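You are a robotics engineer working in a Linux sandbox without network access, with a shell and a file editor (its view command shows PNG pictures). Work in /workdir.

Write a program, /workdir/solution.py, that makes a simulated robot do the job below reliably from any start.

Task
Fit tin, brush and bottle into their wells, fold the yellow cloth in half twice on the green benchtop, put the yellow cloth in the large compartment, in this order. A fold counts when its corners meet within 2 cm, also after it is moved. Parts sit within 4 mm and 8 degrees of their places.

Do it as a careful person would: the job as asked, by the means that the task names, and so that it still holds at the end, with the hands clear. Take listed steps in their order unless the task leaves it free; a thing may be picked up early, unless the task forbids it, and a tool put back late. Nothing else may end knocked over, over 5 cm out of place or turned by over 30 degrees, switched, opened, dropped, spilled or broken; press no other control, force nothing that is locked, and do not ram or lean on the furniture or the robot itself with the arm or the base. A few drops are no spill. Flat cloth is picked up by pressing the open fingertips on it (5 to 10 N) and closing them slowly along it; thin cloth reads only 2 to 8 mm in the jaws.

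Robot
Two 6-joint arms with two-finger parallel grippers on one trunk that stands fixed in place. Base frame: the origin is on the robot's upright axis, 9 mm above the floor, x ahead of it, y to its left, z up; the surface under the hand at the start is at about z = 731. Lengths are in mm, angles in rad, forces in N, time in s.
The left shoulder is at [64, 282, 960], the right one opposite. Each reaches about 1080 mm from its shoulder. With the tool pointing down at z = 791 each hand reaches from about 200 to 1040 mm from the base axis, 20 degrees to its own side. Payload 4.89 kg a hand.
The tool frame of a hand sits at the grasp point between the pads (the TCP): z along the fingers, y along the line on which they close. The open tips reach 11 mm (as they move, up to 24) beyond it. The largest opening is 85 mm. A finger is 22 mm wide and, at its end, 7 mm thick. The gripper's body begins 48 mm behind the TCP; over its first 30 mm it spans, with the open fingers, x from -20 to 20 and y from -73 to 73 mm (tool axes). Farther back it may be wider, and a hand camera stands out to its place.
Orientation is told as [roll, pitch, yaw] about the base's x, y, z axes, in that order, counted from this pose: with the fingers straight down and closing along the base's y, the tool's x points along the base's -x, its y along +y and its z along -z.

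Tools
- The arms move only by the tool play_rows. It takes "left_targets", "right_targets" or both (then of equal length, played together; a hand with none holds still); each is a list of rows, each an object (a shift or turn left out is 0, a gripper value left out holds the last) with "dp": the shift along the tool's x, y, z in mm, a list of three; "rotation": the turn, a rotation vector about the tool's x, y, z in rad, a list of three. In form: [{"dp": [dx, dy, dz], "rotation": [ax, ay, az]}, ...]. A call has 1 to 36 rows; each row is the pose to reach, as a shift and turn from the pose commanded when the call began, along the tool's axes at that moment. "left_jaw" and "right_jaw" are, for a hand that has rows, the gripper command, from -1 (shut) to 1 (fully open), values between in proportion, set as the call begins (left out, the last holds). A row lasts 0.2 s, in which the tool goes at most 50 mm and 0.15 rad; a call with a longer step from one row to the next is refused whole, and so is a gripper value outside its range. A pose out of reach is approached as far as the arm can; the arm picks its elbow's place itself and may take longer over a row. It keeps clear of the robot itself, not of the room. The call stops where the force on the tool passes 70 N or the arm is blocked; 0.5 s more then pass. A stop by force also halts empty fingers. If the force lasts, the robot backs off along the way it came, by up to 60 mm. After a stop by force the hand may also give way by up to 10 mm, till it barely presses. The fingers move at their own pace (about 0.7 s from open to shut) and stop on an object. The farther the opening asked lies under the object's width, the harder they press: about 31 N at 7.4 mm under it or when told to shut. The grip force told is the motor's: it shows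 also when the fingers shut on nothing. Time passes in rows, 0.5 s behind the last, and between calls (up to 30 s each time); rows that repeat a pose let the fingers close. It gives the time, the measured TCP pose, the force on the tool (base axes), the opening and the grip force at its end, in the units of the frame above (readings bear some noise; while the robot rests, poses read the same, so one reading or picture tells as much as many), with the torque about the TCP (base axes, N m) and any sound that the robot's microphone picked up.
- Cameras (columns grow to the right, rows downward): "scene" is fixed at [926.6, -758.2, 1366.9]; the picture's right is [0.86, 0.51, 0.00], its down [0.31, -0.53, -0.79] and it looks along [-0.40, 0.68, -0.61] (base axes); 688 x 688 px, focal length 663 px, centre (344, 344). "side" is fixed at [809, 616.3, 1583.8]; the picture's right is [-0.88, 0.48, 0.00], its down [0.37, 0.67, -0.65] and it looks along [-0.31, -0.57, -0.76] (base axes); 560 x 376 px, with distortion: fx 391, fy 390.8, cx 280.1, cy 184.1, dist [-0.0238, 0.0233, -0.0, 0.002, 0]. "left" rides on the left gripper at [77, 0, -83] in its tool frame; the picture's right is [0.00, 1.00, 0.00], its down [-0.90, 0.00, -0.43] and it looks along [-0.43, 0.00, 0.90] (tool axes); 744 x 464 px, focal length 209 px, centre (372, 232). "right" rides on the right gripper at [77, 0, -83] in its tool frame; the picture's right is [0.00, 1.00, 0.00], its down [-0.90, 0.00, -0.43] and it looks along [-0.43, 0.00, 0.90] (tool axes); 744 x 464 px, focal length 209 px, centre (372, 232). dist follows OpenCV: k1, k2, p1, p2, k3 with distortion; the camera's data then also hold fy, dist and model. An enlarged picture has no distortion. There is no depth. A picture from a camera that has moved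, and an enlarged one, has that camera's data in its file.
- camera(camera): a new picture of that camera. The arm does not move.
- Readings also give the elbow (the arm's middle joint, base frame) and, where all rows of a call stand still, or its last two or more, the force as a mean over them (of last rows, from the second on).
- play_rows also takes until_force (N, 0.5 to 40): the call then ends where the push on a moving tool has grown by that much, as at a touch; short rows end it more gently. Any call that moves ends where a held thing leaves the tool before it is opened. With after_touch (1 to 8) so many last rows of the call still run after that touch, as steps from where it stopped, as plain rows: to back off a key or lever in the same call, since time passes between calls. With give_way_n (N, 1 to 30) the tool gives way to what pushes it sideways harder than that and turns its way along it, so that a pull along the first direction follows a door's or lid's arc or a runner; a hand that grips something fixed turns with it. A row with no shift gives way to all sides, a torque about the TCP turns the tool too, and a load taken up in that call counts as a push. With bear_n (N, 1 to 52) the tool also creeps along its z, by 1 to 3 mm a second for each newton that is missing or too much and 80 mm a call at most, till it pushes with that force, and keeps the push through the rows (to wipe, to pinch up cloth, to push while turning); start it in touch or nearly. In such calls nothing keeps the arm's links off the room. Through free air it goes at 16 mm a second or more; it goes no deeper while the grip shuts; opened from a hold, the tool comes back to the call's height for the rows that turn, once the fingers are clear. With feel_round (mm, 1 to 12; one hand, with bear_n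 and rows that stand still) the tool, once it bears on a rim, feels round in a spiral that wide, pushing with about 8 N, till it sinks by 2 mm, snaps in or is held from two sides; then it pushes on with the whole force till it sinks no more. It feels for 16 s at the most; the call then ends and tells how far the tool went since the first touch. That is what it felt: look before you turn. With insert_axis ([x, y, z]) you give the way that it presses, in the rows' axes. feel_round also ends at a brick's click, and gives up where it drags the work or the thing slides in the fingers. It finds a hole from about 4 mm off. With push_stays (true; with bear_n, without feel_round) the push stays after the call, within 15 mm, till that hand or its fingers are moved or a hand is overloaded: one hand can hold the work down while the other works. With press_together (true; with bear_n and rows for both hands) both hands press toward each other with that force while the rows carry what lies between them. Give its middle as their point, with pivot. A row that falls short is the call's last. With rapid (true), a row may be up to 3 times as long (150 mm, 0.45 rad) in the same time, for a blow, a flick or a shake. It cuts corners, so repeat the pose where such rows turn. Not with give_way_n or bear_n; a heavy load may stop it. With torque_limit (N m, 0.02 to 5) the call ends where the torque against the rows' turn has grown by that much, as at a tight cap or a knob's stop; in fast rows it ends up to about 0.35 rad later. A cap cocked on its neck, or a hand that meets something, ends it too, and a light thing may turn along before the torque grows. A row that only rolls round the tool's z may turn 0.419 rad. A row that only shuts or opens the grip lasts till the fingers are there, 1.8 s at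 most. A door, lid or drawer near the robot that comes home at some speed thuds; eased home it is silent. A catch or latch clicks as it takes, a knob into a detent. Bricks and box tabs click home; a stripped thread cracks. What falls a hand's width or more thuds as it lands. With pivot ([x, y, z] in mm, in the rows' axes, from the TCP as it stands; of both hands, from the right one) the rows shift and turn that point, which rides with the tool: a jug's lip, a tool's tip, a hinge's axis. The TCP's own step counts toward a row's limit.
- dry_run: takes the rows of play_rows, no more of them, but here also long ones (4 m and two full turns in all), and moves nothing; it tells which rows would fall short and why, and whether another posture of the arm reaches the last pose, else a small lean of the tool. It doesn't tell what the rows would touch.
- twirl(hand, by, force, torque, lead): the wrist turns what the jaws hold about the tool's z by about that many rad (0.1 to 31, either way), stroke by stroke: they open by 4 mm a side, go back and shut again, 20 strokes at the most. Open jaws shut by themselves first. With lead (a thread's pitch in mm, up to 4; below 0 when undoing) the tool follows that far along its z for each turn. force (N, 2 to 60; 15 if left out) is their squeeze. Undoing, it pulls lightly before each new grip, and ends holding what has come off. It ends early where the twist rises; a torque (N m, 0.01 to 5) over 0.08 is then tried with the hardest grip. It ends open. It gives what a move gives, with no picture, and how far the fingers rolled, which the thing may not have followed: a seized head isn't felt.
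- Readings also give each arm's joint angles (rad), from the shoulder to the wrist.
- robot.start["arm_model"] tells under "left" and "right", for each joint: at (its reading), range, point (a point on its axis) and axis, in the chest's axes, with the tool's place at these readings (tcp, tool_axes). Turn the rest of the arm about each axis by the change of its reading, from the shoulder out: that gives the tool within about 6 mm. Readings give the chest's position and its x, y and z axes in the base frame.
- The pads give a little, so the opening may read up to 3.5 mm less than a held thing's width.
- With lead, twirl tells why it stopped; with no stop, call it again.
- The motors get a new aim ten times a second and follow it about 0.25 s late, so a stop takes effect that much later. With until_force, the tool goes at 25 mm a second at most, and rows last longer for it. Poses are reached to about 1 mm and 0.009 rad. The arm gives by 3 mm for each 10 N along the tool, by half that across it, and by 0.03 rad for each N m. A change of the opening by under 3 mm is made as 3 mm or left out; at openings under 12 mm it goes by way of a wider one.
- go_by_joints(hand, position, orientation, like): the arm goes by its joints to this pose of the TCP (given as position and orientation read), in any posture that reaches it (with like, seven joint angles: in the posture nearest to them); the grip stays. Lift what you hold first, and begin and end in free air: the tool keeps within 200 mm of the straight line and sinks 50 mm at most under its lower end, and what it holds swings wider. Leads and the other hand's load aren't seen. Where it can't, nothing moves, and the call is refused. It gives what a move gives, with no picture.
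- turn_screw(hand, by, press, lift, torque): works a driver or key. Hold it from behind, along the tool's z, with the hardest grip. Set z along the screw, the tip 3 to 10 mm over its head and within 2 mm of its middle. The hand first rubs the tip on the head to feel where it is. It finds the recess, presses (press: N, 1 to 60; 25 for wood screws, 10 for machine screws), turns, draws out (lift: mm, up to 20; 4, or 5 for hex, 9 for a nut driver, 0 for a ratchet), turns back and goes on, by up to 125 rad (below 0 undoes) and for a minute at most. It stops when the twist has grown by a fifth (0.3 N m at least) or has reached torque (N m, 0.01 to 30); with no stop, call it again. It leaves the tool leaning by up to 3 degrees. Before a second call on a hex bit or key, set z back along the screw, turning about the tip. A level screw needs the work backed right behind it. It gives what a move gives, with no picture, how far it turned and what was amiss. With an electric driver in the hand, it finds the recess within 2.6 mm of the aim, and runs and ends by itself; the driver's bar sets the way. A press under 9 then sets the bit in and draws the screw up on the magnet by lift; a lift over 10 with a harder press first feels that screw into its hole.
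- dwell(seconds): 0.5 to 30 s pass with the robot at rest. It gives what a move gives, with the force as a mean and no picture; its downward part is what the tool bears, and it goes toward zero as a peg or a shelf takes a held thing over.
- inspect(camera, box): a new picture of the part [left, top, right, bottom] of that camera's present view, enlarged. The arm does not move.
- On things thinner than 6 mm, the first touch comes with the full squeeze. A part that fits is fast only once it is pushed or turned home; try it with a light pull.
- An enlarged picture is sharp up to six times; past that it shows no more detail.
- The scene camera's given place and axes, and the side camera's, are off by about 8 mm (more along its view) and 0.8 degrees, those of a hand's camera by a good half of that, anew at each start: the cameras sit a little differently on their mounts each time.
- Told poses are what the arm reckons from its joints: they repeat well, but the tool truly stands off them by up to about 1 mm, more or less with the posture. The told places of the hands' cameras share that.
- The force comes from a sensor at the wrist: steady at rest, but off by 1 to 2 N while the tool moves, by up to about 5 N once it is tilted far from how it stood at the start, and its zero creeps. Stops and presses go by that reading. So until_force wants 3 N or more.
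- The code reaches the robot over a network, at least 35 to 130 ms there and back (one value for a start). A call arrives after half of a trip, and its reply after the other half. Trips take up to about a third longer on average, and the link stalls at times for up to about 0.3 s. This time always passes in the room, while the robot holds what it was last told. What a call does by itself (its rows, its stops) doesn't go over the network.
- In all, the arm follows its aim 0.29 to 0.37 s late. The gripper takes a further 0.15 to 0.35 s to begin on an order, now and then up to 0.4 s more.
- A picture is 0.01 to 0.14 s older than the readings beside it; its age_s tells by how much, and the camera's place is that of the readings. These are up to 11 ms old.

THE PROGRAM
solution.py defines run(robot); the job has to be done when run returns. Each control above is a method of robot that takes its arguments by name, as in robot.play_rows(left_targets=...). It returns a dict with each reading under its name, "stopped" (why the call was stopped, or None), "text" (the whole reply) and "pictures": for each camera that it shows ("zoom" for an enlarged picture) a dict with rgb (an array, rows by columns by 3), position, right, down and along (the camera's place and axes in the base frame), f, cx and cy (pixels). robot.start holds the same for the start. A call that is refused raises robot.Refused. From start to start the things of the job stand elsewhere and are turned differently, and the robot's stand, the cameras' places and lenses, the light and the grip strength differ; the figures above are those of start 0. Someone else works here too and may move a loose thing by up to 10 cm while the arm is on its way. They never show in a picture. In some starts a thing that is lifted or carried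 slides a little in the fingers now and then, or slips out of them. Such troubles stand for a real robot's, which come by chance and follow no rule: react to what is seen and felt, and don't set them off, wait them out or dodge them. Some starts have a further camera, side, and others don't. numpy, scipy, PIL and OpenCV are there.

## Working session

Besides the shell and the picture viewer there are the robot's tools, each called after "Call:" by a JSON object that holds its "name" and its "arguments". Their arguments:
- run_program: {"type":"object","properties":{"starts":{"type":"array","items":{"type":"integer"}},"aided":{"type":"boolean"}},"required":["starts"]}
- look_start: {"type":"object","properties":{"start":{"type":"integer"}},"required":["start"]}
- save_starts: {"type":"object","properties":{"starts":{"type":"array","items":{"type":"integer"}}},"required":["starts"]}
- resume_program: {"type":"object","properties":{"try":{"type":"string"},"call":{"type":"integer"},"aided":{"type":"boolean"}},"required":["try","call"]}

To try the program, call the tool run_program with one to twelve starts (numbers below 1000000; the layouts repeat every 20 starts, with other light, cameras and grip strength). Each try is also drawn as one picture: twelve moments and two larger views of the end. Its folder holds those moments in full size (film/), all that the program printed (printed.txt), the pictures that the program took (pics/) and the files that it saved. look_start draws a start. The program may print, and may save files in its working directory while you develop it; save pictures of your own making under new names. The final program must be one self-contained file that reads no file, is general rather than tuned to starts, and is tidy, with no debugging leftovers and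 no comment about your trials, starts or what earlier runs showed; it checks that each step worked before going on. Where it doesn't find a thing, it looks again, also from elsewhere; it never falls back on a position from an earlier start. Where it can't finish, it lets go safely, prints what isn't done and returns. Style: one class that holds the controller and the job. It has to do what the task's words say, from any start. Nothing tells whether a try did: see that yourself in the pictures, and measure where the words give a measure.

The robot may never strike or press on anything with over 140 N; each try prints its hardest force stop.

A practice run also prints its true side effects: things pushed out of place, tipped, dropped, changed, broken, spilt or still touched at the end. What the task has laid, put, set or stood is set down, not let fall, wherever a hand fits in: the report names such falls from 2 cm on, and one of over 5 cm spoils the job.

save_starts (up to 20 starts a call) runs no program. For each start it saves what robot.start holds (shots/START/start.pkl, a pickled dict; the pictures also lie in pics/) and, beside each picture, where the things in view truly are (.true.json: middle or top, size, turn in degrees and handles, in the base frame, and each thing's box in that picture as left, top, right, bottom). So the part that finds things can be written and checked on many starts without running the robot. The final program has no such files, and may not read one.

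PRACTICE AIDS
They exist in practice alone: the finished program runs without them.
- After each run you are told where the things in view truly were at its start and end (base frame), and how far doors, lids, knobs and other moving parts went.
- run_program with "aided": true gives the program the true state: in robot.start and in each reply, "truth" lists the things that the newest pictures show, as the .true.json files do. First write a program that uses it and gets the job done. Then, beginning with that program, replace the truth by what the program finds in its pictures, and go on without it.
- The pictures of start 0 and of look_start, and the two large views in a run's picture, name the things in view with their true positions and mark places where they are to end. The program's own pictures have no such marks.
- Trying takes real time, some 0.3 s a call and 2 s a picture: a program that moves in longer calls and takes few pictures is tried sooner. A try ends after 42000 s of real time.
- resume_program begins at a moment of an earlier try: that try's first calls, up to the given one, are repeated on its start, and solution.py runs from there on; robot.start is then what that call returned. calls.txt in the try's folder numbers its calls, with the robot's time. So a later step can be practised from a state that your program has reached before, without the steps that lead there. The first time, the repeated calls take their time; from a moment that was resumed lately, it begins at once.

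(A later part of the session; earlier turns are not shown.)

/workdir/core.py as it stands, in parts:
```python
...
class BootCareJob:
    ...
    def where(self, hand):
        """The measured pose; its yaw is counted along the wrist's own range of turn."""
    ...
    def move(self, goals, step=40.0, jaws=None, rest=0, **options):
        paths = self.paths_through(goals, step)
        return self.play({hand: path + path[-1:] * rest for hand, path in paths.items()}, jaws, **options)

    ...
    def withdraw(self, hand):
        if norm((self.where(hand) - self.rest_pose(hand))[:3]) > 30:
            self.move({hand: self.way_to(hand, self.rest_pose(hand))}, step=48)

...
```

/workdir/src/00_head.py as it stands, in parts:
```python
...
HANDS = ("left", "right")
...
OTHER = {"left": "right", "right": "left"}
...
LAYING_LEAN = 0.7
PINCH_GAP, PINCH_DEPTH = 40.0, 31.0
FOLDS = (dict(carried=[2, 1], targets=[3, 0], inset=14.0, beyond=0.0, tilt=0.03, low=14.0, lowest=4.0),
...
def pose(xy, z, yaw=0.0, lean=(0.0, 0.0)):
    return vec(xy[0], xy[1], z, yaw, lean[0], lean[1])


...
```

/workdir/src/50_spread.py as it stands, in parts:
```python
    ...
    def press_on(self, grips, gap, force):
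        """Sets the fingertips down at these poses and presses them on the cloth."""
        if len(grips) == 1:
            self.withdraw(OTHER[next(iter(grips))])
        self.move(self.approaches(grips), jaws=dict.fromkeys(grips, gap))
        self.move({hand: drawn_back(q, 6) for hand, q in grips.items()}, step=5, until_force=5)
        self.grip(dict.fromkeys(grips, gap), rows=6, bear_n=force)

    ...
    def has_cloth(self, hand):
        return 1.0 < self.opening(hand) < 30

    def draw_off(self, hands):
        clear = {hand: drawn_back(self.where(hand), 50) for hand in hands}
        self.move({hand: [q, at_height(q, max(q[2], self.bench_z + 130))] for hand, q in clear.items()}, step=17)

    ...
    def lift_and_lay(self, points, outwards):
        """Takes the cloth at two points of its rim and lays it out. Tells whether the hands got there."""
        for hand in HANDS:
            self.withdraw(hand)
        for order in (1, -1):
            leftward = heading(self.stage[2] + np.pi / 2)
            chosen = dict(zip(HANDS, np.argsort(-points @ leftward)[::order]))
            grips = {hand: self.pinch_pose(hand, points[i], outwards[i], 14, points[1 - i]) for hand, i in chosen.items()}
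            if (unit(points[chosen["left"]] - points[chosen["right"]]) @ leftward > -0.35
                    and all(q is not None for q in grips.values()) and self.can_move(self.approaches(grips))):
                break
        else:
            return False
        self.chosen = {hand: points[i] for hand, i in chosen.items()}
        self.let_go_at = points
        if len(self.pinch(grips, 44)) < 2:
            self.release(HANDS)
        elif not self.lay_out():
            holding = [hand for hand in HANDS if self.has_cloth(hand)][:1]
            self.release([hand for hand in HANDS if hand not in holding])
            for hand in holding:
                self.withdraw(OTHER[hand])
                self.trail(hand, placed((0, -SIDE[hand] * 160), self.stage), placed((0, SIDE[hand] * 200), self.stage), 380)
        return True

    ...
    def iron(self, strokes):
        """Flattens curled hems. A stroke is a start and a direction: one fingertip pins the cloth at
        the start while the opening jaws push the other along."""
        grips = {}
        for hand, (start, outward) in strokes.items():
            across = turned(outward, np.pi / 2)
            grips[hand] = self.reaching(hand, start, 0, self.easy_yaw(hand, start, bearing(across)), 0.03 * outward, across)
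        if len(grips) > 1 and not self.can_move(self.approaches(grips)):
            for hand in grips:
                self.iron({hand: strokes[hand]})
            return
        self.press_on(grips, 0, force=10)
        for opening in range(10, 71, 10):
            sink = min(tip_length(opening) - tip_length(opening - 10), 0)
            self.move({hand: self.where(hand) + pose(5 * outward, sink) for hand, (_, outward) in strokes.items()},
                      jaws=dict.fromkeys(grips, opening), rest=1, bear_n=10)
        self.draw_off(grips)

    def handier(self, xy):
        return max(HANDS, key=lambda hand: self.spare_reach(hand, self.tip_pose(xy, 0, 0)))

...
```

```bash
cd /workdir && cat exp/cl.py | head -120; cat a5.py a6.py; ls runs | tail -20; cat runs/043_start9/log.txt | head -60
```

```text
def quick_parts(s):
    for name in PARTS:
        part = PARTS[name]
        for _ in range(5):
            p = tplace(s, name); w = s.well(name); t = s.true(name)
            if norm((p - w)[:2]) < 4 or t['tilt'] > 10 or t['foot_top_z'][0] > s.bench_z + 2: break
            for n in PARTS:
                if n not in s.seated: s.places[n] = tplace(s, n)
            h = s.hand_for(p)
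            g = pose(p, s.bench_z + part['tips'] + tip_length(part['width']), s.grasp_yaw(h, name, p))
            s.travel(h, at_height(g, g[2] + 65), part['width'] + 16)
            if norm((tplace(s, name) - p)[:2]) > 3: continue
            s.move({h: g}, step=15); s.grip({h: 0})
            if h == 'left': s.hand_over(name)
            else: s.insert(name, vec(0, 0, 0))
        s.seated.append(name); log(name, s.tell(name), s.well(name))
def vu(s, v, u): return placed((v, u), s.T)
def tovu(s, p): return turned(np.asarray(p)[..., :2] - s.T[:2], -s.T[2])
def own(s): return np.array(s.true('cloth')['own_corners'])
def say(s, tag):
    c = own(s); t = s.true('cloth')
    log(f"[{s.robot.n} {s.reading['time']:.0f}s] {tag}:", ' '.join('(%d %d %d)' % (*tovu(s, p), p[2] - s.bench_z) for p in c), 'open', t.get('lies_open'), 'top', t['top_z'] - s.bench_z,
        '|', ' '.join('%s(%d %d %d) w%.1f F%s' % (h[0], *tovu(s, tip(s, h)), tip(s, h)[2] - s.bench_z, s.opening(h), np.round(s.reading[h + '_ft_force']).astype(int)) for h in HANDS))
def tip(s, h):
    q = s.where(h); return q[:3] + 23.8 * tool_axes(q)[:, 2]
def tips(s, xy, height, yaw, lean=(0, 0)):
    q = pose(xy, s.bench_z + height, yaw, lean); q[:3] -= 23.8 * tool_axes(q)[:, 2]; return q
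def reaching(s, h, xy, height, yaw, lean=(0, 0)):
    for k in np.arange(0, 0.9, 0.03):
        q = tips(s, xy, height, yaw, lean + k * unit(xy - s.arm_base(h)))
        if s.spare_reach(h, q) > 15: break
    return q
def up(q, d): return at_height(q, q[2] + d)
def pinch(s, grips, gap=40, force=7, steps=(0,), drop=100):
    s.move({h: s.way_to(h, up(q, drop)) for h, q in grips.items()}, jaws={h: gap for h in grips})
    for h, q in grips.items():
        s.move({h: up(q, 12)}, step=15 if drop < 60 else 5, **({} if drop < 60 else dict(until_force=4)))
    s.grip({h: gap for h in grips}, rows=6, bear_n=force)
    for w in steps: s.grip({h: w for h in grips}, rows=6 if len(steps) == 1 else 3, bear_n=force)
def snap(s, tag, cam='scene', half=330, at=None):
    if cam not in s.robot.start['pictures']: cam = 'scene'
    p = s.robot.start['pictures'][cam]
    c = vec(*s.true('cloth')['centre']) if at is None else at; d = c - p['position']; z = d @ p['along']
    x, y, r = p['cx'] + p['f'] * (d @ p['right']) / z, p['cy'] + p['f'] * (d @ p['down']) / z, p['f'] * half / z
    H, W = p['rgb'].shape[:2]
    box = [int(np.clip(x - r, 0, W - 40)), int(np.clip(y - r * .8, 0, H - 40)), int(np.clip(x + r, 40, W)), int(np.clip(y + r * .8, 40, H))]
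    cv2.imwrite(f'{tag}.png', s.robot.inspect(camera=cam, box=box)['pictures']['zoom']['rgb'][:, :, ::-1])
def overhead(s, xy, h='left', height=420, half=260):
    s.travel(h, s.vantage(h, xy, height, s.easy_yaw(h, xy, s.T[2])), OPEN, rest=1)
    return s.look(h, placed(rectangle((half * .8, half)), vec(*xy, s.T[2])), s.bench_z)
def clear_parts(s):
    spots = [vu(s, v, u) for v, u in ((-300, 570), (-200, 570), (-300, 470), (-100, 570), (0, 570), (100, 570))]
    for name in PARTS:
        part = PARTS[name]
        for _ in range(3):
            p = tplace(s, name); t = s.true(name)
            if tovu(s, p)[1] > 330: break
            for n in PARTS: s.places[n] = tplace(s, n)
            g = pose(p, s.bench_z + 4 + tip_length(part['width']), s.grasp_yaw('left', name, p))
            s.travel('left', at_height(g, g[2] + 75), part['width'] + 16)
            if norm((tplace(s, name) - p)[:2]) > 3: continue
            s.move({'left': g}, step=15); s.grip({'left': 0})
            spot = next(x for x in spots if min(norm(x - tplace(s, n)[:2]) for n in PARTS) > 85)
            e = pose(spot, g[2] + 20, s.arm_bearing('left', spot))
            s.move({'left': [up(g, 100), up(e, 80), e]}); s.grip({'left': 85}, rows=3); s.rise('left', 130)
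def one_drag(s, h, g, yaw, path):
    pinch(s, {h: reaching(s, h, g, 0, s.easy_yaw(h, g, yaw))}); say(s, 'pinched1')
    y = s.where(h)[3]
    s.move({h: [up(s.where(h), 40)] + [reaching(s, h, p[:2], p[2], y) for p in path]}, step=25); say(s, 'dragged')
def both(s, v, half, height, u0=30, turn=0.0):
    return {h: reaching(s, h, vu(s, v, u0 + SIDE[h] * half), height, s.T[2] + turn * SIDE[h]) for h in HANDS}
def tipshot(s, h, tag):
    cv2.imwrite(f'{tag}.png', s.robot.inspect(camera=h, box=[300, 215, 444, 305])['pictures']['zoom']['rgb'][:, :, ::-1])
def dry(s, goals):
    call = {}
    for h, q in goals.items():
        start = s.where(h); axes = tool_axes(start); way = np.vstack([start, q]); rows = []
        for a, b in zip(way, way[1:]): rows += [a + (b - a) * k for k in (0.5, 1)]
        call[h + '_targets'] = [dict(dp=(axes.T @ (p[:3] - start[:3])).tolist(), rotation=Rotation.from_matrix(axes.T @ tool_axes(p)).as_rotvec().tolist()) for p in rows]
    return s.robot.robot.dry_run(**call)['text']
def fold(s, pairs, od=15, oe=20, gap=40, apex=0.42, short=15, low=8, tilt=0.0, spread=(0, 0), tag='f', lean_end=0.0):
    c = own(s)[:, :2]; grips = {}; info = {}
    hands = list(pairs)
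    P = {h: pairs[h][0](c) for h in hands}; Q = {h: pairs[h][1](c) for h in hands}
    for h, sp in zip(hands, spread):
        o = hands[1 - hands.index(h)]
        d = unit(Q[h] - P[h]); e = unit(P[o] - P[h]); g = P[h] + od * d + oe * e
        n = turned(d, np.pi / 2); n = n * np.sign(n @ e)
        grips[h] = tips(s, g, 0, s.easy_yaw(h, g, bearing(n), 2 * np.pi), sp * n); info[h] = (d, n, sp * n)
    log(dry(s, {h: [up(q, 100), q] for h, q in grips.items()}))
    pinch(s, grips, gap=gap, drop=50); say(s, 'pinched')
    c = own(s)[:, :2]; path = {}
    for h in hands:
        d, n, lean = info[h]; start = tip(s, h)[:2]; end = pairs[h][1](c) + oe * n - short * d; L = norm(end - start)
        path[h] = [tips(s, start + (end - start) * k, z, grips[h][3], lean + k * lean_end * d) for k, z in ((0.03, 25), (0.3, apex * L * 0.85), (0.5, apex * L), (0.7, apex * L * 0.75), (0.9, 40))]
    s.move(path, step=20, rest=1); say(s, 'near')
    for h in hands: s.look(h)
    c = own(s)[:, :2]
    s.move({h: tips(s, pairs[h][1](c) + oe * info[h][1] - short * info[h][0], low, grips[h][3], info[h][2] + lean_end * info[h][0]) for h in hands}, step=10, rest=1); say(s, 'down')
    for h in hands: tipshot(s, h, f'{tag}_{h}_a')
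    s.grip({h: 40 for h in hands}); say(s, 'open')
    for h in hands: tipshot(s, h, f'{tag}_{h}_b')
    s.move({h: at_height(s.where(h), s.bench_z + 90) for h in hands}, step=10); say(s, 'up')
def packet(s):
    c = own(s); t = np.array(s.true('cloth')['corners'])
    D = norm(c[:, None] - c[None]); log('   own gaps', [round(D[i, j]) for i in range(4) for j in range(i)], 'outline', [tuple(tovu(s, p).round()) for p in t].__repr__().replace('np.float64', '').replace('.0', ''))
def fold_one(s, h, P, Q, od=15, gap=40, apex=0.42, short=18, low=10, tag='g', lean_end=0.0, force=7):
    d = unit(Q - P); g = P + od * d; yaw = s.easy_yaw(h, g, bearing(d) + np.pi / 2)
    c0 = own(s)[:, :2]; far = np.argsort(norm(c0 - Q))[:2]
    pinch(s, {h: tips(s, g, 0, yaw)}, gap=gap, drop=50, force=force); say(s, 'pinched'); tipshot(s, h, f'{tag}_0')
    start = tip(s, h)[:2]; end = Q + (own(s)[far, :2] - c0[far]).mean(0) - short * d; L = norm(end - start)
    path = [tips(s, start + (end - start) * k, z, yaw, k * lean_end * d) for k, z in ((0.03, 25), (0.3, apex * L * 0.85), (0.5, apex * L), (0.7, apex * L * 0.75), (0.9, 45))]
    s.move({h: path[:3]}, step=20, rest=1); say(s, 'apex'); snap(s, f'{tag}_1', half=200)
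    s.move({h: path[3:]}, step=20, rest=1); say(s, 'near'); s.look(h)
    end = Q + (own(s)[far, :2] - c0[far]).mean(0) - short * d
    s.move({h: tips(s, end, low, yaw, lean_end * d)}, step=10, rest=1); say(s, 'down'); snap(s, f'{tag}_2', half=150)
    s.grip({h: 60}); say(s, 'open')
    s.move({h: at_height(s.where(h), s.bench_z + 110)}, step=10); say(s, 'up'); packet(s); snap(s, f'{tag}_3', half=150)
def pat(s, h, xy, yaw, force=5):
    s.move({h: s.way_to(h, tips(s, xy, 35, yaw))}, jaws={h: 0}); s.touch_down(h, s.bench_z + 20, force, 5); s.grip({h: 0}, rows=3, bear_n=force); say(s, 'pressed')
import sys,re,glob
for f in sorted(glob.glob(f'runs/{sys.argv[1]}_start*/log.txt'),key=lambda f:int(re.search(r'start(\d+)',f)[1])):
    out=f.split('/')[1][4:]+': '; folding=False
    for l in open(f):
        l=l.rstrip()
        if l.startswith('SEE') and not folding: out+='%d '%(100*float(re.search(r'open ([\d.]+)',l)[1])); t=re.search(r' (\d+)s\]',l)[1]
        elif l=='  iron' and not folding: out+='i '
        elif l=='  trail': out+='\n  T ' if folding else 't '; folding=False
        elif l.startswith('OFFS'): out+='@'+t+l[9:]+'\n    '; folding=True
        elif l.startswith('WIDTH'): out+='w'+l.split(' ',1)[1].replace(' ','')+' '
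        elif l.startswith('VARIANT'): out+='\n    V'+l[8:]+' '
        elif l.startswith('LOST'): out+=l+' '
        elif re.match('REL (fold|creased|pinched|stowed)',l): out+=re.sub(r'\(0 0 \d+\) ?','',l[4:]).replace('xy ','=').replace(' 3d ','/')+' '
        elif 'Error' in l: out+=l[:60]
    print(out)
import sys,glob,pickle,re,cv2,numpy as np
from core import *
def load(f):
    o=pickle.load(open(f,'rb')); v=f.replace('/o','/v')[:-3]; d=pickle.load(open(v+'.pkl','rb')); rgb=cv2.imread(v+'.png')[:,:,::-1]
    s=BootCareJob.__new__(BootCareJob); s.__dict__.update(d['state']); view=dict(d['view'],image=s.balanced(rgb)); return s,view,o,rgb
def cases(run,tag):
    for f in sorted(glob.glob(f'runs/{run}_start*/log.txt'),key=lambda f:int(re.search(r'start(\d+)',f)[1])):
        want=False
        for l in open(f):
            if l.startswith('REL '+tag): want=True
            elif l.startswith('SEE') and want: want=False; yield f[:-7]+'o%03d.pk'%int(re.match(r'SEE \[(\d+)',l)[1])
if __name__=='__main__':
    T=[]
    for f in cases(sys.argv[1],sys.argv[2]):
        s,view,o,rgb=load(f); c,_=s.cloth_corners(o['outline']); k=int(sys.argv[3]); N=260; cell=0.4
        g=(np.dstack(np.meshgrid(np.arange(N),np.arange(N),indexing='ij'))*cell); place=vec(*c[k],s.stage[2]); org=vec(82,22 if k==3 else 82)
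        px=np.float32(s.project(view,placed(org-g,place),s.bench_z+6)); im=cv2.remap(np.ascontiguousarray(rgb[:,:,::-1]),px[...,0],px[...,1],cv2.INTER_CUBIC)
        for p in o['own']:
            q=s.on_plane(view,s.project(view,p[None,:2],p[2]),s.bench_z+6)[0]; ij=(org-turned(q-c[k],-place[2]))/cell; cv2.circle(im,(int(ij[1]),int(ij[0])),3,(255,0,0),1)
        cv2.putText(im,f.split('start')[1][:-3],(2,12),0,0.45,(0,0,255),1); T.append(im)
    while len(T)%6: T.append(T[0]*0)
    cv2.imwrite('view/m.jpg',np.vstack([np.hstack(T[i:i+6]) for i in range(0,len(T),6)]),[1,92])
039_start0
040_start0
041_start0
042_start0
043_start0
043_start10
043_start11
043_start12
043_start16
043_start17
043_start18
043_start3
043_start5
043_start7
043_start8
043_start9
044_start0
045_start0
046_start0
047_start0
stage [-69.77  89.31]
MARK parts call 38
SEE [41 101s] (-67 437 1) (-108 312 6) (1 180 1) (-161 340 1) open 0.3 quad [ 76. 161. 285. 193.] stray 43 [13. 19. -2. -1.] 
  pinch l3:2 r2:4 [2.8, 1.7]
   STOP 49 stopped in row 6 (right hand): the held thing left the tool; the commanded pose is now the measured one
  lay_out False 232.0
  trail
SEE [60 167s] (-71 180 1) (-61 -68 12) (-68 153 1) (-54 306 1) open 0.57 quad [297. 152. 425. 204.] stray 75  
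  pinch r1:7 [2.8]
  trail
SEE [70 188s] (-70 168 1) (-73 -70 12) (-68 141 1) (-53 305 1) open 0.56 quad [322. 146. 392. 210.] stray 76  
  pinch l3:19 r0:97 [2.5, 2.8]
  lay_out True 140.0
SEE [86 238s] (-142 110 4) (1 -9 16) (61 104 3) (-199 165 17) open 0.52 quad [174. 239. 223. 298.] stray 28 [20. 26.  6. 28.] 
  pinch l3:20 r2:4 [2.5, 10.9]
  lay_out True 255.0
SEE [102 289s] (84 265 3) (63 -31 2) (-216 -55 9) (-228 244 1) open 0.99 quad [313. 314. 308. 312.] stray 33 [ 4. 33.  1.  8.] 
  iron
  iron
SEE [129 347s] (159 178 3) (74 -113 2) (-173 -96 9) (-155 202 1) open 0.93 quad [316. 274. 304. 317.] stray 22 [ 4. 22.  6. 11.] 
  pinch l0:4 r3:3 [0.0, 2.5]
SEE [141 379s] (151 188 5) (95 -106 7) (-183 -85 8) (-143 200 1) open 0.96 quad [310. 304. 306. 312.] stray 20 [ 5. 20.  7. 20.] 
   STOP 147 stopped in row 1 (left hand): the held thing left the tool; the commanded pose is now the measured one
  pinch l0:3 r1:8 [2.0, 2.8]
  lay_out True 263.0
SEE [158 429s] (-218 238 1) (-211 -53 15) (69 -99 1) (81 195 17) open 0.98 quad [314. 309. 310. 313.] stray 32 [32.  5. 15.  3.] 
  iron
  iron
SEE [185 487s] (-227 229 1) (-241 -74 3) (56 -108 1) (79 195 16) open 1.0 quad [312. 311. 311. 314.] stray 9 [9. 5. 5. 2.] 
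  iron
SEE [201 527s] (-234 221 1) (-246 -80 1) (49 -115 1) (72 188 17) open 0.99 quad [312. 305. 313. 314.] stray 8 [8. 5. 5. 5.] 
  pinch l3:2 r2:4 [2.5, 4.8]
  lay_out True 275.0
SEE [217 580s] (82 266 2) (83 -38 11) (-213 -56 10) (-218 238 2) open 1.0 quad [312. 311. 313. 314.] stray 19 [ 5. 11.  4. 19.] 
  iron
  iron
SEE [244 636s] (80 267 2) (86 -43 12) (-219 -51 9) (-231 253 1) open 0.99 quad [310. 314. 312. 312.] stray 6 [6. 3. 4. 4.] 
OFFS flat (7 -4 z10) (5 -1 z13) (-2 1 z3) (-1 -2 z2)
MARK flat0 call 244
plan ((left, right), (0.00, 0.00))
[251 657s] pinch: (48 266 2) (60 -40 9) (-219 -51 9) (-231 254 1) open 0.92 top 17.59999999999991 | l(48 250 2) w2.5 F[0 0 8] r(59 -32 1) w2.8 F[-3  0  8]
WIDTHS [2.5, 2.8]
REL pinch (0 0 2) (280 12 3) (280 10 10) (0 0 10)
REL down (0 0 2) (32 -1 12) (35 -1 18) (0 0 10)
REL released (0 0 2) (6 -6 22) (15 3 17) (0 0 9)
  iron
REL fold1 (0 0 2) (3 -5 20) (7 0 6) (0 0 7)
SEE [274 703s] (-231 253 19) (-237 -53 5) (-244 -52 6) (-234 257 1) open 0.51 quad [309. 155. 320. 154.] stray 3 [ 0.  3.  3. -0.] [7, 19, 307, 307, 311, 311]
plan ((right, left), (0.24, 0.06))
[283 727s] pinch: (-224 250 20) (-232 -25 10) (-242 -23 12) (-226 255 1) open 0.47 top 20.59999999999991 | l(-226 -21 3) w9.5 F[1 0 8] r(-100 -30 3) w4.5 F[-1  0  7]
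WIDTHS [4.5, 9.5]
REL pinch (0 0 2) (3 -5 21) (-6 -281 11) (-16 -279 13) xy 281 3d 281
REL down (0 0 2) (0 -5 14) (2 -41 22) (-10 -36 25) xy 41 3d 45
REL released (0 0 2) (-1 -4 4) (-5 -4 21) (-12 -5 19) xy 12 3d 21
  iron
REL fold2 (0 0 2) (-1 -4 4) (-9 2 13) (-12 -1 12) xy 11 3d 15
SEE [306 776s] (-224 268 3) (-232 274 12) (-235 270 11) (-223 272 1) open 0.27 quad [162. 159. 156. 168.] stray 13 [ 1.  0. 13.  6.] [4, 5, 14, 14, 15, 16]
MARK twice0 call 306
VARIANT 3
   STOP 311 stopped in row 3 (right hand): the held thing left the tool; the commanded pose is now the measured one
```

```bash
cd /workdir && cat a7.py; python3 a7.py 043 2; python3 a6.py 043 fold2 3
```

```text
import sys,re,glob
which=sys.argv[2]
for f in sorted(glob.glob(f'runs/{sys.argv[1]}_start*/log.txt'),key=lambda f:int(re.search(r'start(\d+)',f)[1])):
    out=''
    for l in open(f):
        if l.startswith('plan'): out='%-3s'%f.split('start')[1][:-8]+(l[7]+re.search(r'\((0[^)]*)\)',l)[1].replace(' ','').replace('0.','.') if which=='2' else '')
        elif l.startswith('WIDTHS'): out+=l[6:].strip().replace(' ','')
        elif re.match('REL (pinch|down|released|fold\d) ',l):
            P=[list(map(int,x.split())) for x in re.findall(r'\(([-\d ]+)\)',l)]
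            if which=='2': out+=' | '+('%3d'%(P[3][1]-P[2][1])+' z%d,%d'%(P[2][2],P[3][2]) if 'pinch' in l else '%3d %3d z%-2d,%3d %3d z%-2d'%(*P[2],*P[3]))
            elif 'pinch' not in l: out+=' | %3d %3d z%-2d,%3d %3d z%-2d'%(*P[1],*P[2])
            if l.startswith('REL fold'+which): print(out)
3  l.24,.06[6.0,2.4] |   0 z32,14 | -30 -41 z44,-29 -42 z28 | -28   6 z6 ,-31 -27 z6  | -29   7 z2 ,-32 -27 z6 
5  l.24,.06[1.9,4.1] |   1 z12,1 |  11 -38 z27,  7 -38 z16 |   6  -3 z16,  7  -4 z20 |   2   5 z13,  5   4 z16
5  l.24,.06[2.4,3.1] |   1 z25,2 |  20 -36 z38, 12 -38 z14 |   4   1 z3 , 11 -26 z18 |   4   2 z3 ,  1 -21 z18
7  l.24,.06[0.0,2.0] |   0 z29,11 | -32 -55 z42,-30 -55 z24 | -11  -8 z7 ,-26 -38 z9  | -14  -9 z8 ,-30 -33 z8 
7  l.24,.06[2.0,2.9] |   0 z10,1 | -15 -37 z23,-12 -39 z15 | -12 -13 z22,-22 -22 z19 | -13  -7 z19,-25 -13 z14
8  l.24,.06[2.9,2.4] | -11 z9,10 |  11 -37 z22, -4 -45 z27 |   9 -10 z19, -1  -8 z14 |   3   0 z12, -4  -4 z11
8  l.24,.06[0.0,8.4] |   7 z15,13 |   5 -40 z28, 22 -292 z8  |  16  -7 z10, 24 -294 z9  |  13  -8 z12, 24 -294 z9 
8  l.24,.06[1.9,3.1] |   1 z8,14 | -12 -43 z21, -7 -41 z27 | -14  -5 z11, -5 -18 z14 | -13  -4 z7 , -9 -19 z8 
9  r.24,.06[4.5,9.5] |   2 z11,13 |   2 -41 z22,-10 -36 z25 |  -5  -4 z21,-12  -5 z19 |  -9   2 z13,-12  -1 z12
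9  l.24,.06[5.3,4.8] |   2 z4,2 |  10 -32 z18, 45 -122 z11 |  15 -13 z26, 44 -97 z7  |  10  -8 z25, 41 -99 z7 
10 r.24,.06[3.1,2.7] |  -1 z21,9 | -13 -42 z34, -2 -44 z22 | -11  -2 z12, -8 -12 z11 | -11  -3 z10,-11 -10 z10
10 l.24,.06[0.0,2.3] |   1 z15,13 |  -3 -44 z29, -2 -43 z26 | -12  -6 z12, -8 -36 z12 | -13  -6 z6 , -3 -32 z12
11 l.24,.06[2.4,5.6] |   0 z7,2 | -10 -30 z20,-13 -30 z16 | -11   0 z19,-12   0 z23 | -13   6 z12,-14   6 z14
11 l.24,.06[5.2,2.8] |  -2 z32,1 |   0 -45 z45, 16 -57 z8  |  -5  -3 z12, 14 -39 z27 |  -6  -2 z7 , -4 -27 z29
12 r.24,.06[12.0,2.8] |  -1 z20,15 |  -4 -27 z33,  5 -28 z29 |  -6   3 z6 , -1   0 z8  |  -6   2 z6 , -1  -1 z8 
12 l.24,.06[3.9,2.8] |   2 z32,15 |  -8 -42 z45,-13 -42 z28 |  -5  -2 z9 ,-13 -19 z7  |  -6  -2 z8 ,-14 -20 z5 
16 l.24,.06[0.0,8.0] |   1 z26,19 |  10 -37 z39,  9 -37 z32 |   5   4 z8 , 13  -8 z10 |   3   5 z3 ,  6  -6 z6 
16 l.24,.06[4.8,6.4] |  -1 z17,18 |   5 -30 z31,  6 -30 z32 |  -1   4 z16,  0   0 z11 |  -6   9 z9 , -1  11 z9 
17 l.24,.06[5.3,2.6] |   1 z32,10 |   4 -32 z46,  3 -31 z24 |  -2   4 z4 ,  2 -11 z12 |  -2   4 z4 ,  1  -8 z12
17 l.24,.06[2.3,4.3] |  -1 z6,2 |  17 -27 z20,  1 -27 z16 |   9  12 z16, -4   3 z16 |   7  12 z10, -6   5 z12
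17 l.24,.06[4.3,9.2] |  -1 z6,0 |   2 -35 z20, -3 -38 z10 |  -4  -3 z18, -7  -9 z16 |  -6   1 z12, -8  -7 z8 
18 r.24,.06[3.2,2.8] |  -2 z29,23 |  -5 -53 z42,  3 -54 z36 |   4  16 z23, -9 -30 z4  |  -1  27 z0 ,-10 -40 z4 /workdir/a7.py:8: SyntaxWarning: invalid escape sequence '\d'
  elif re.match('REL (pinch|down|released|fold\d) ',l):
```

View /workdir/view/m.jpg

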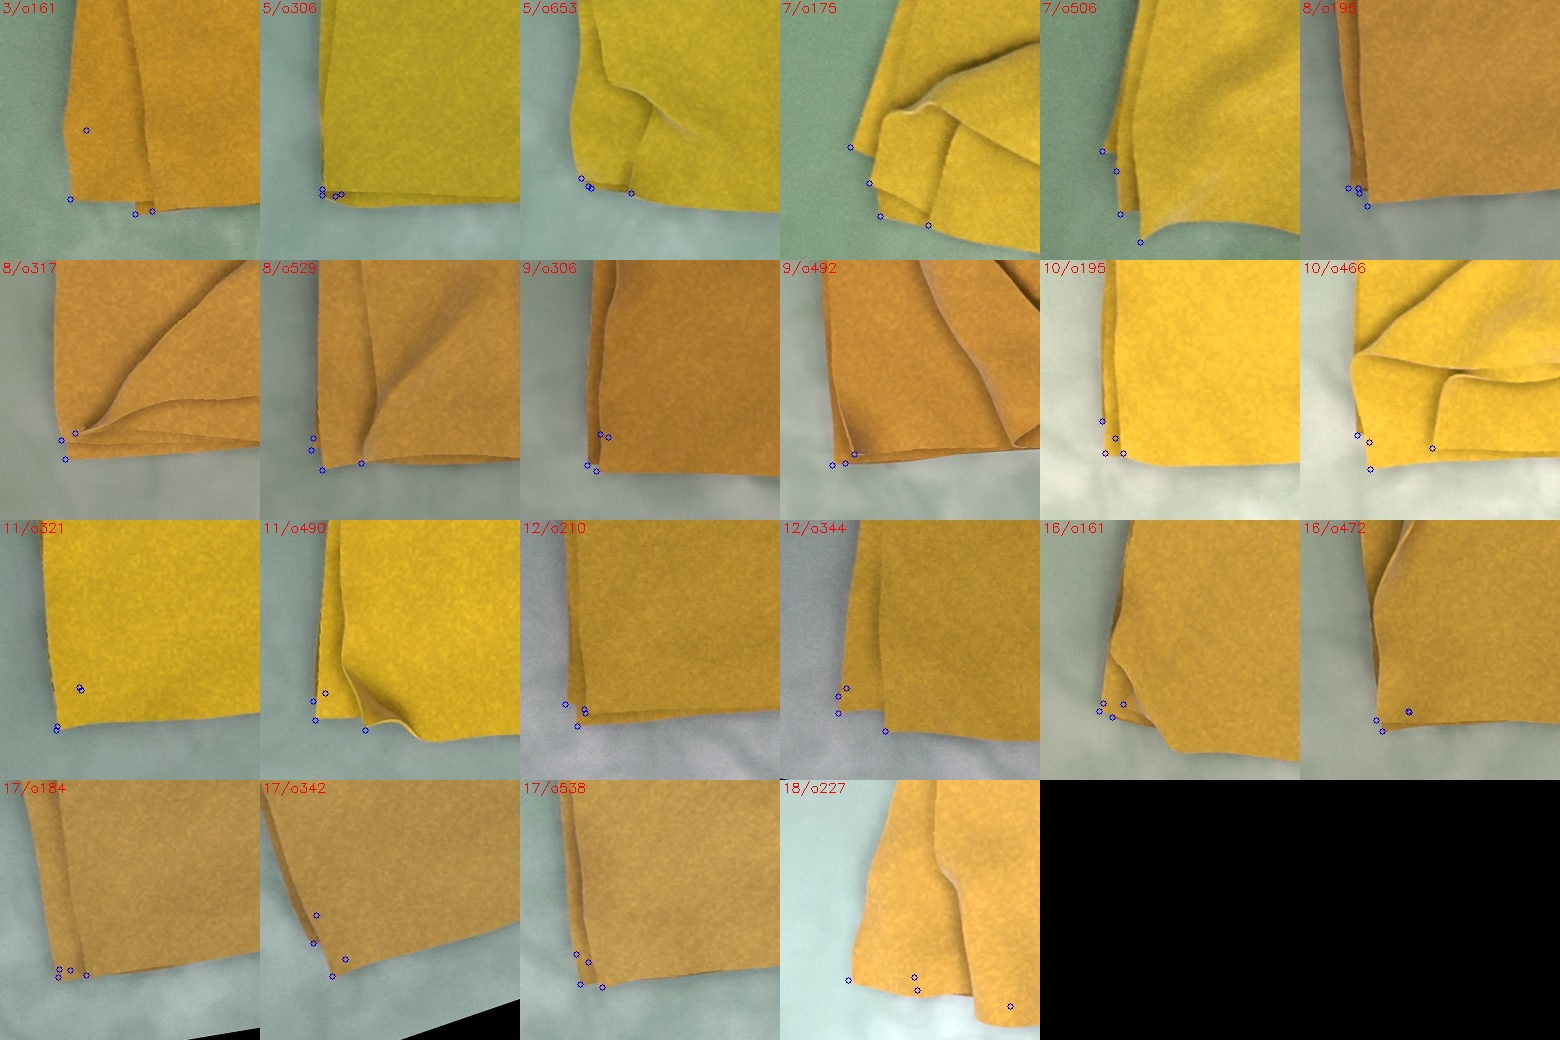

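```bash
cd /workdir && cp -r src src_old_047 && python3 - <<'E'
import re
p='src/00_head.py'; t=open(p).read()
a=t.index('PINCH_GAP, PINCH_DEPTH'); b=t.index('\n\ndef vec')
t=t[:a]+'''PINCH_GAP, PINCH_DEPTH = 44.0, 32.0

# The cloth's corners are counted near right, far right, far left, near left. For each of the two
# carried corners: its target, how far along its hem it is pinched, and how the pinch is tilted.
FOLDS = (dict(carried=[2, 1], targets=[3, 0], insets=(14.0, 14.0), tilts=(0.03, 0.03), low=11.0),
         dict(carried=[1, 0], targets=[2, 3], insets=(25.0, 15.0), tilts=(0.03, 0.045), low=16.0))
'''+t[b:]
open(p,'w').write(t)

p='src/50_spread.py'; t=open(p).read()
t=t.replace('''        if len(grips) == 1:
            self.withdraw(OTHER[next(iter(grips))])
        self.move(self.approaches''','''        for hand in HANDS:
            if hand not in grips and not self.has_cloth(hand):
                self.withdraw(hand)
        self.move(self.approaches''')
t=t.replace('''        return 1.0 < self.opening(hand) < 30
''','''        return 1.0 < self.opening(hand) < 30 and self.reading[hand + "_gripper_force"] > 12
''')
a=t.index('        self.press_on(grips, 0, force=10)'); b=t.index('    def handier')
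t=t[:a]+'''        self.press_on(grips, 0, force=6)
        for opening in range(10, 61, 10):
            self.move({hand: self.where(hand) + pose(5 * outward, 0) for hand, (_, outward) in strokes.items()},
                      jaws=dict.fromkeys(grips, opening), rest=1, bear_n=6)
        self.move({hand: [self.where(hand) + pose(-2 * outward, 6), self.where(hand) + pose(-18 * outward, 22)]
                   for hand, (_, outward) in strokes.items()}, step=7, jaws=dict.fromkeys(grips, 40), rest=1)
        self.draw_off(grips)

'''+t[b:]
t=t.replace('0.03 * outward, across)','0.045 * outward, across)')
open(p,'w').write(t)
E
cat exp/i1.py; cat runs/047_start0/log.txt | head -40
```

```text
def view(s, tag):
    o = s.see_cloth(own(s)[:, :2]); cs, stray = s.cloth_corners(o); c = own(s)
    cs = np.array([cs[norm(cs - p[:2]).argmin()] for p in c])
    log(tag, 'view', s.robot.n, 'stray %.0f' % stray, 'corner off', norm(cs - c[:, :2]).round(), 'z', (c[:, 2] - s.bench_z).round(), 'open', s.true('cloth')['lies_open']); return cs
def wipe(s, cs, k, height=None, force=4):
    m = cs.mean(0); out = unit(cs[k] - m); h = 'left' if tovu(s, cs[k])[1] > tovu(s, m)[1] else 'right'; o = OTHER[h]
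    yaw = s.easy_yaw(h, cs[k], bearing(out) + np.pi / 2)
    a, b = cs[k] - 70 * out, cs[k] + 15 * out
    if height is not None:
        s.travel(h, s.tip_pose(a, 30, yaw), 0); s.move({h: [s.tip_pose(a, height, yaw), s.tip_pose(b, height, yaw)]}, step=8)
    else:
        p = m - 20 * out
        s.travel(o, s.tip_pose(p, 30, s.T[2] - SIDE[o] * np.pi / 2), 0); s.touch_down(o, s.bench_z + 20); s.grip({o: 0}, rows=3, bear_n=15, push_stays=True)
        s.move({h: s.way_to(h, s.tip_pose(a, 30, yaw))}, jaws={h: 0}); s.touch_down(h, s.bench_z + 20); s.move({h: pose(b, s.where(h)[2], yaw)}, step=8, bear_n=force)
        s.rise(o, 130)
    s.rise(h, 130); say(s, f'wiped {k}')
def hem_lay(s, i, j, inset=55, od=10, gap=40):
    c = own(s)[:, :2]; m = c.mean(0)
    if tovu(s, c[i])[1] < tovu(s, c[j])[1]: i, j = j, i
    e = unit(c[j] - c[i]); out = turned(e, np.pi / 2); out *= np.sign(out @ (c[i] - m))
    for h in HANDS: s.withdraw(h)
    P = dict(left=c[i] + inset * e, right=c[j] - inset * e)
    grips = {h: s.pinch_pose(h, P[h], out, od, P[OTHER[h]]) for h in HANDS}
    s.pinch(grips, gap); say(s, 'pinched')
    for h in HANDS: tipshot(s, h, f't{s.robot.n:03d}')
    half = 152; start = {h: s.fingertips(h)[:2] for h in HANDS}; width = norm(start['left'] - start['right']) - 2
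    swing = wrap(s.stage[2] + np.pi / 2 - bearing(start["left"] - start["right"])); yaws = {h: s.where(h)[3] + swing for h in HANDS}
    P = lambda h, ahead, height, laid: s.reaching(h, placed((ahead, SIDE[h] * width / 2), s.stage), height, yaws[h], laid * LAYING_LEAN * heading(s.stage[2]))
    s.move({h: [s.reaching(h, start[h], 130, s.where(h)[3]), P(h, half + 30, 335, 0)] for h in HANDS}, step=25, rest=2); snap(s, f'h{s.robot.n:03d}')
    s.move({h: [P(h, *x) for x in ((half + 20, 300, 0), (half - 50, 225, 0.1), (55 - half, 40, 0.9), (20 - half, 15, 1))] for h in HANDS}, step=25); snap(s, f'h{s.robot.n:03d}')
    s.release(HANDS)
Dev.dev_note = lambda s, h, seen, flap: log('  flap', h, round(flap, 1)) or say(s, 'mid')
@guarded
def run(s):
    if s.robot.start['time'] > 300:
        s.restore(BLOB); cs = view(s, 'start')
        for k in (3, 2, 1): wipe(s, cs, k, 3)
        cs = view(s, 'hover')
        for k in (3, 2, 1): wipe(s, cs, k)
        view(s, 'pinned')
    else:
        s.restore(BLOB2); s.choose_stage(); view(s, 'start')
        for i, j, inset, od in ((0, 1, 55, 10), (2, 3, 70, 3), (0, 1, 40, 3)):
            hem_lay(s, i, j, inset, od); view(s, f'laid {inset} {od}')
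[1 221s] start: (-6 233 0) (-1 -80 0) (-315 -89 0) (-314 217 0) open 0.97 top 10.899999999999977 | l(-361 741 258) w85.1 F[0 0 0] r(-279 178 -7) w71.6 F[ 1 -1  5]
[2 223s] eased: (-5 231 0) (-1 -80 0) (-315 -89 0) (-311 217 0) open 0.98 top 8.899999999999977 | l(-361 741 258) w85.1 F[0 0 0] r(-279 178 7) w44.8 F[ 0 -1  1]
[4 225s] up: (-5 231 0) (-1 -80 0) (-315 -89 0) (-311 217 0) open 0.98 top 8.899999999999977 | l(-361 741 258) w85.1 F[0 0 0] r(-278 177 106) w44.8 F[0 0 0]
END 225.1 real 8.714318037033081 cpu 0.324980314
```

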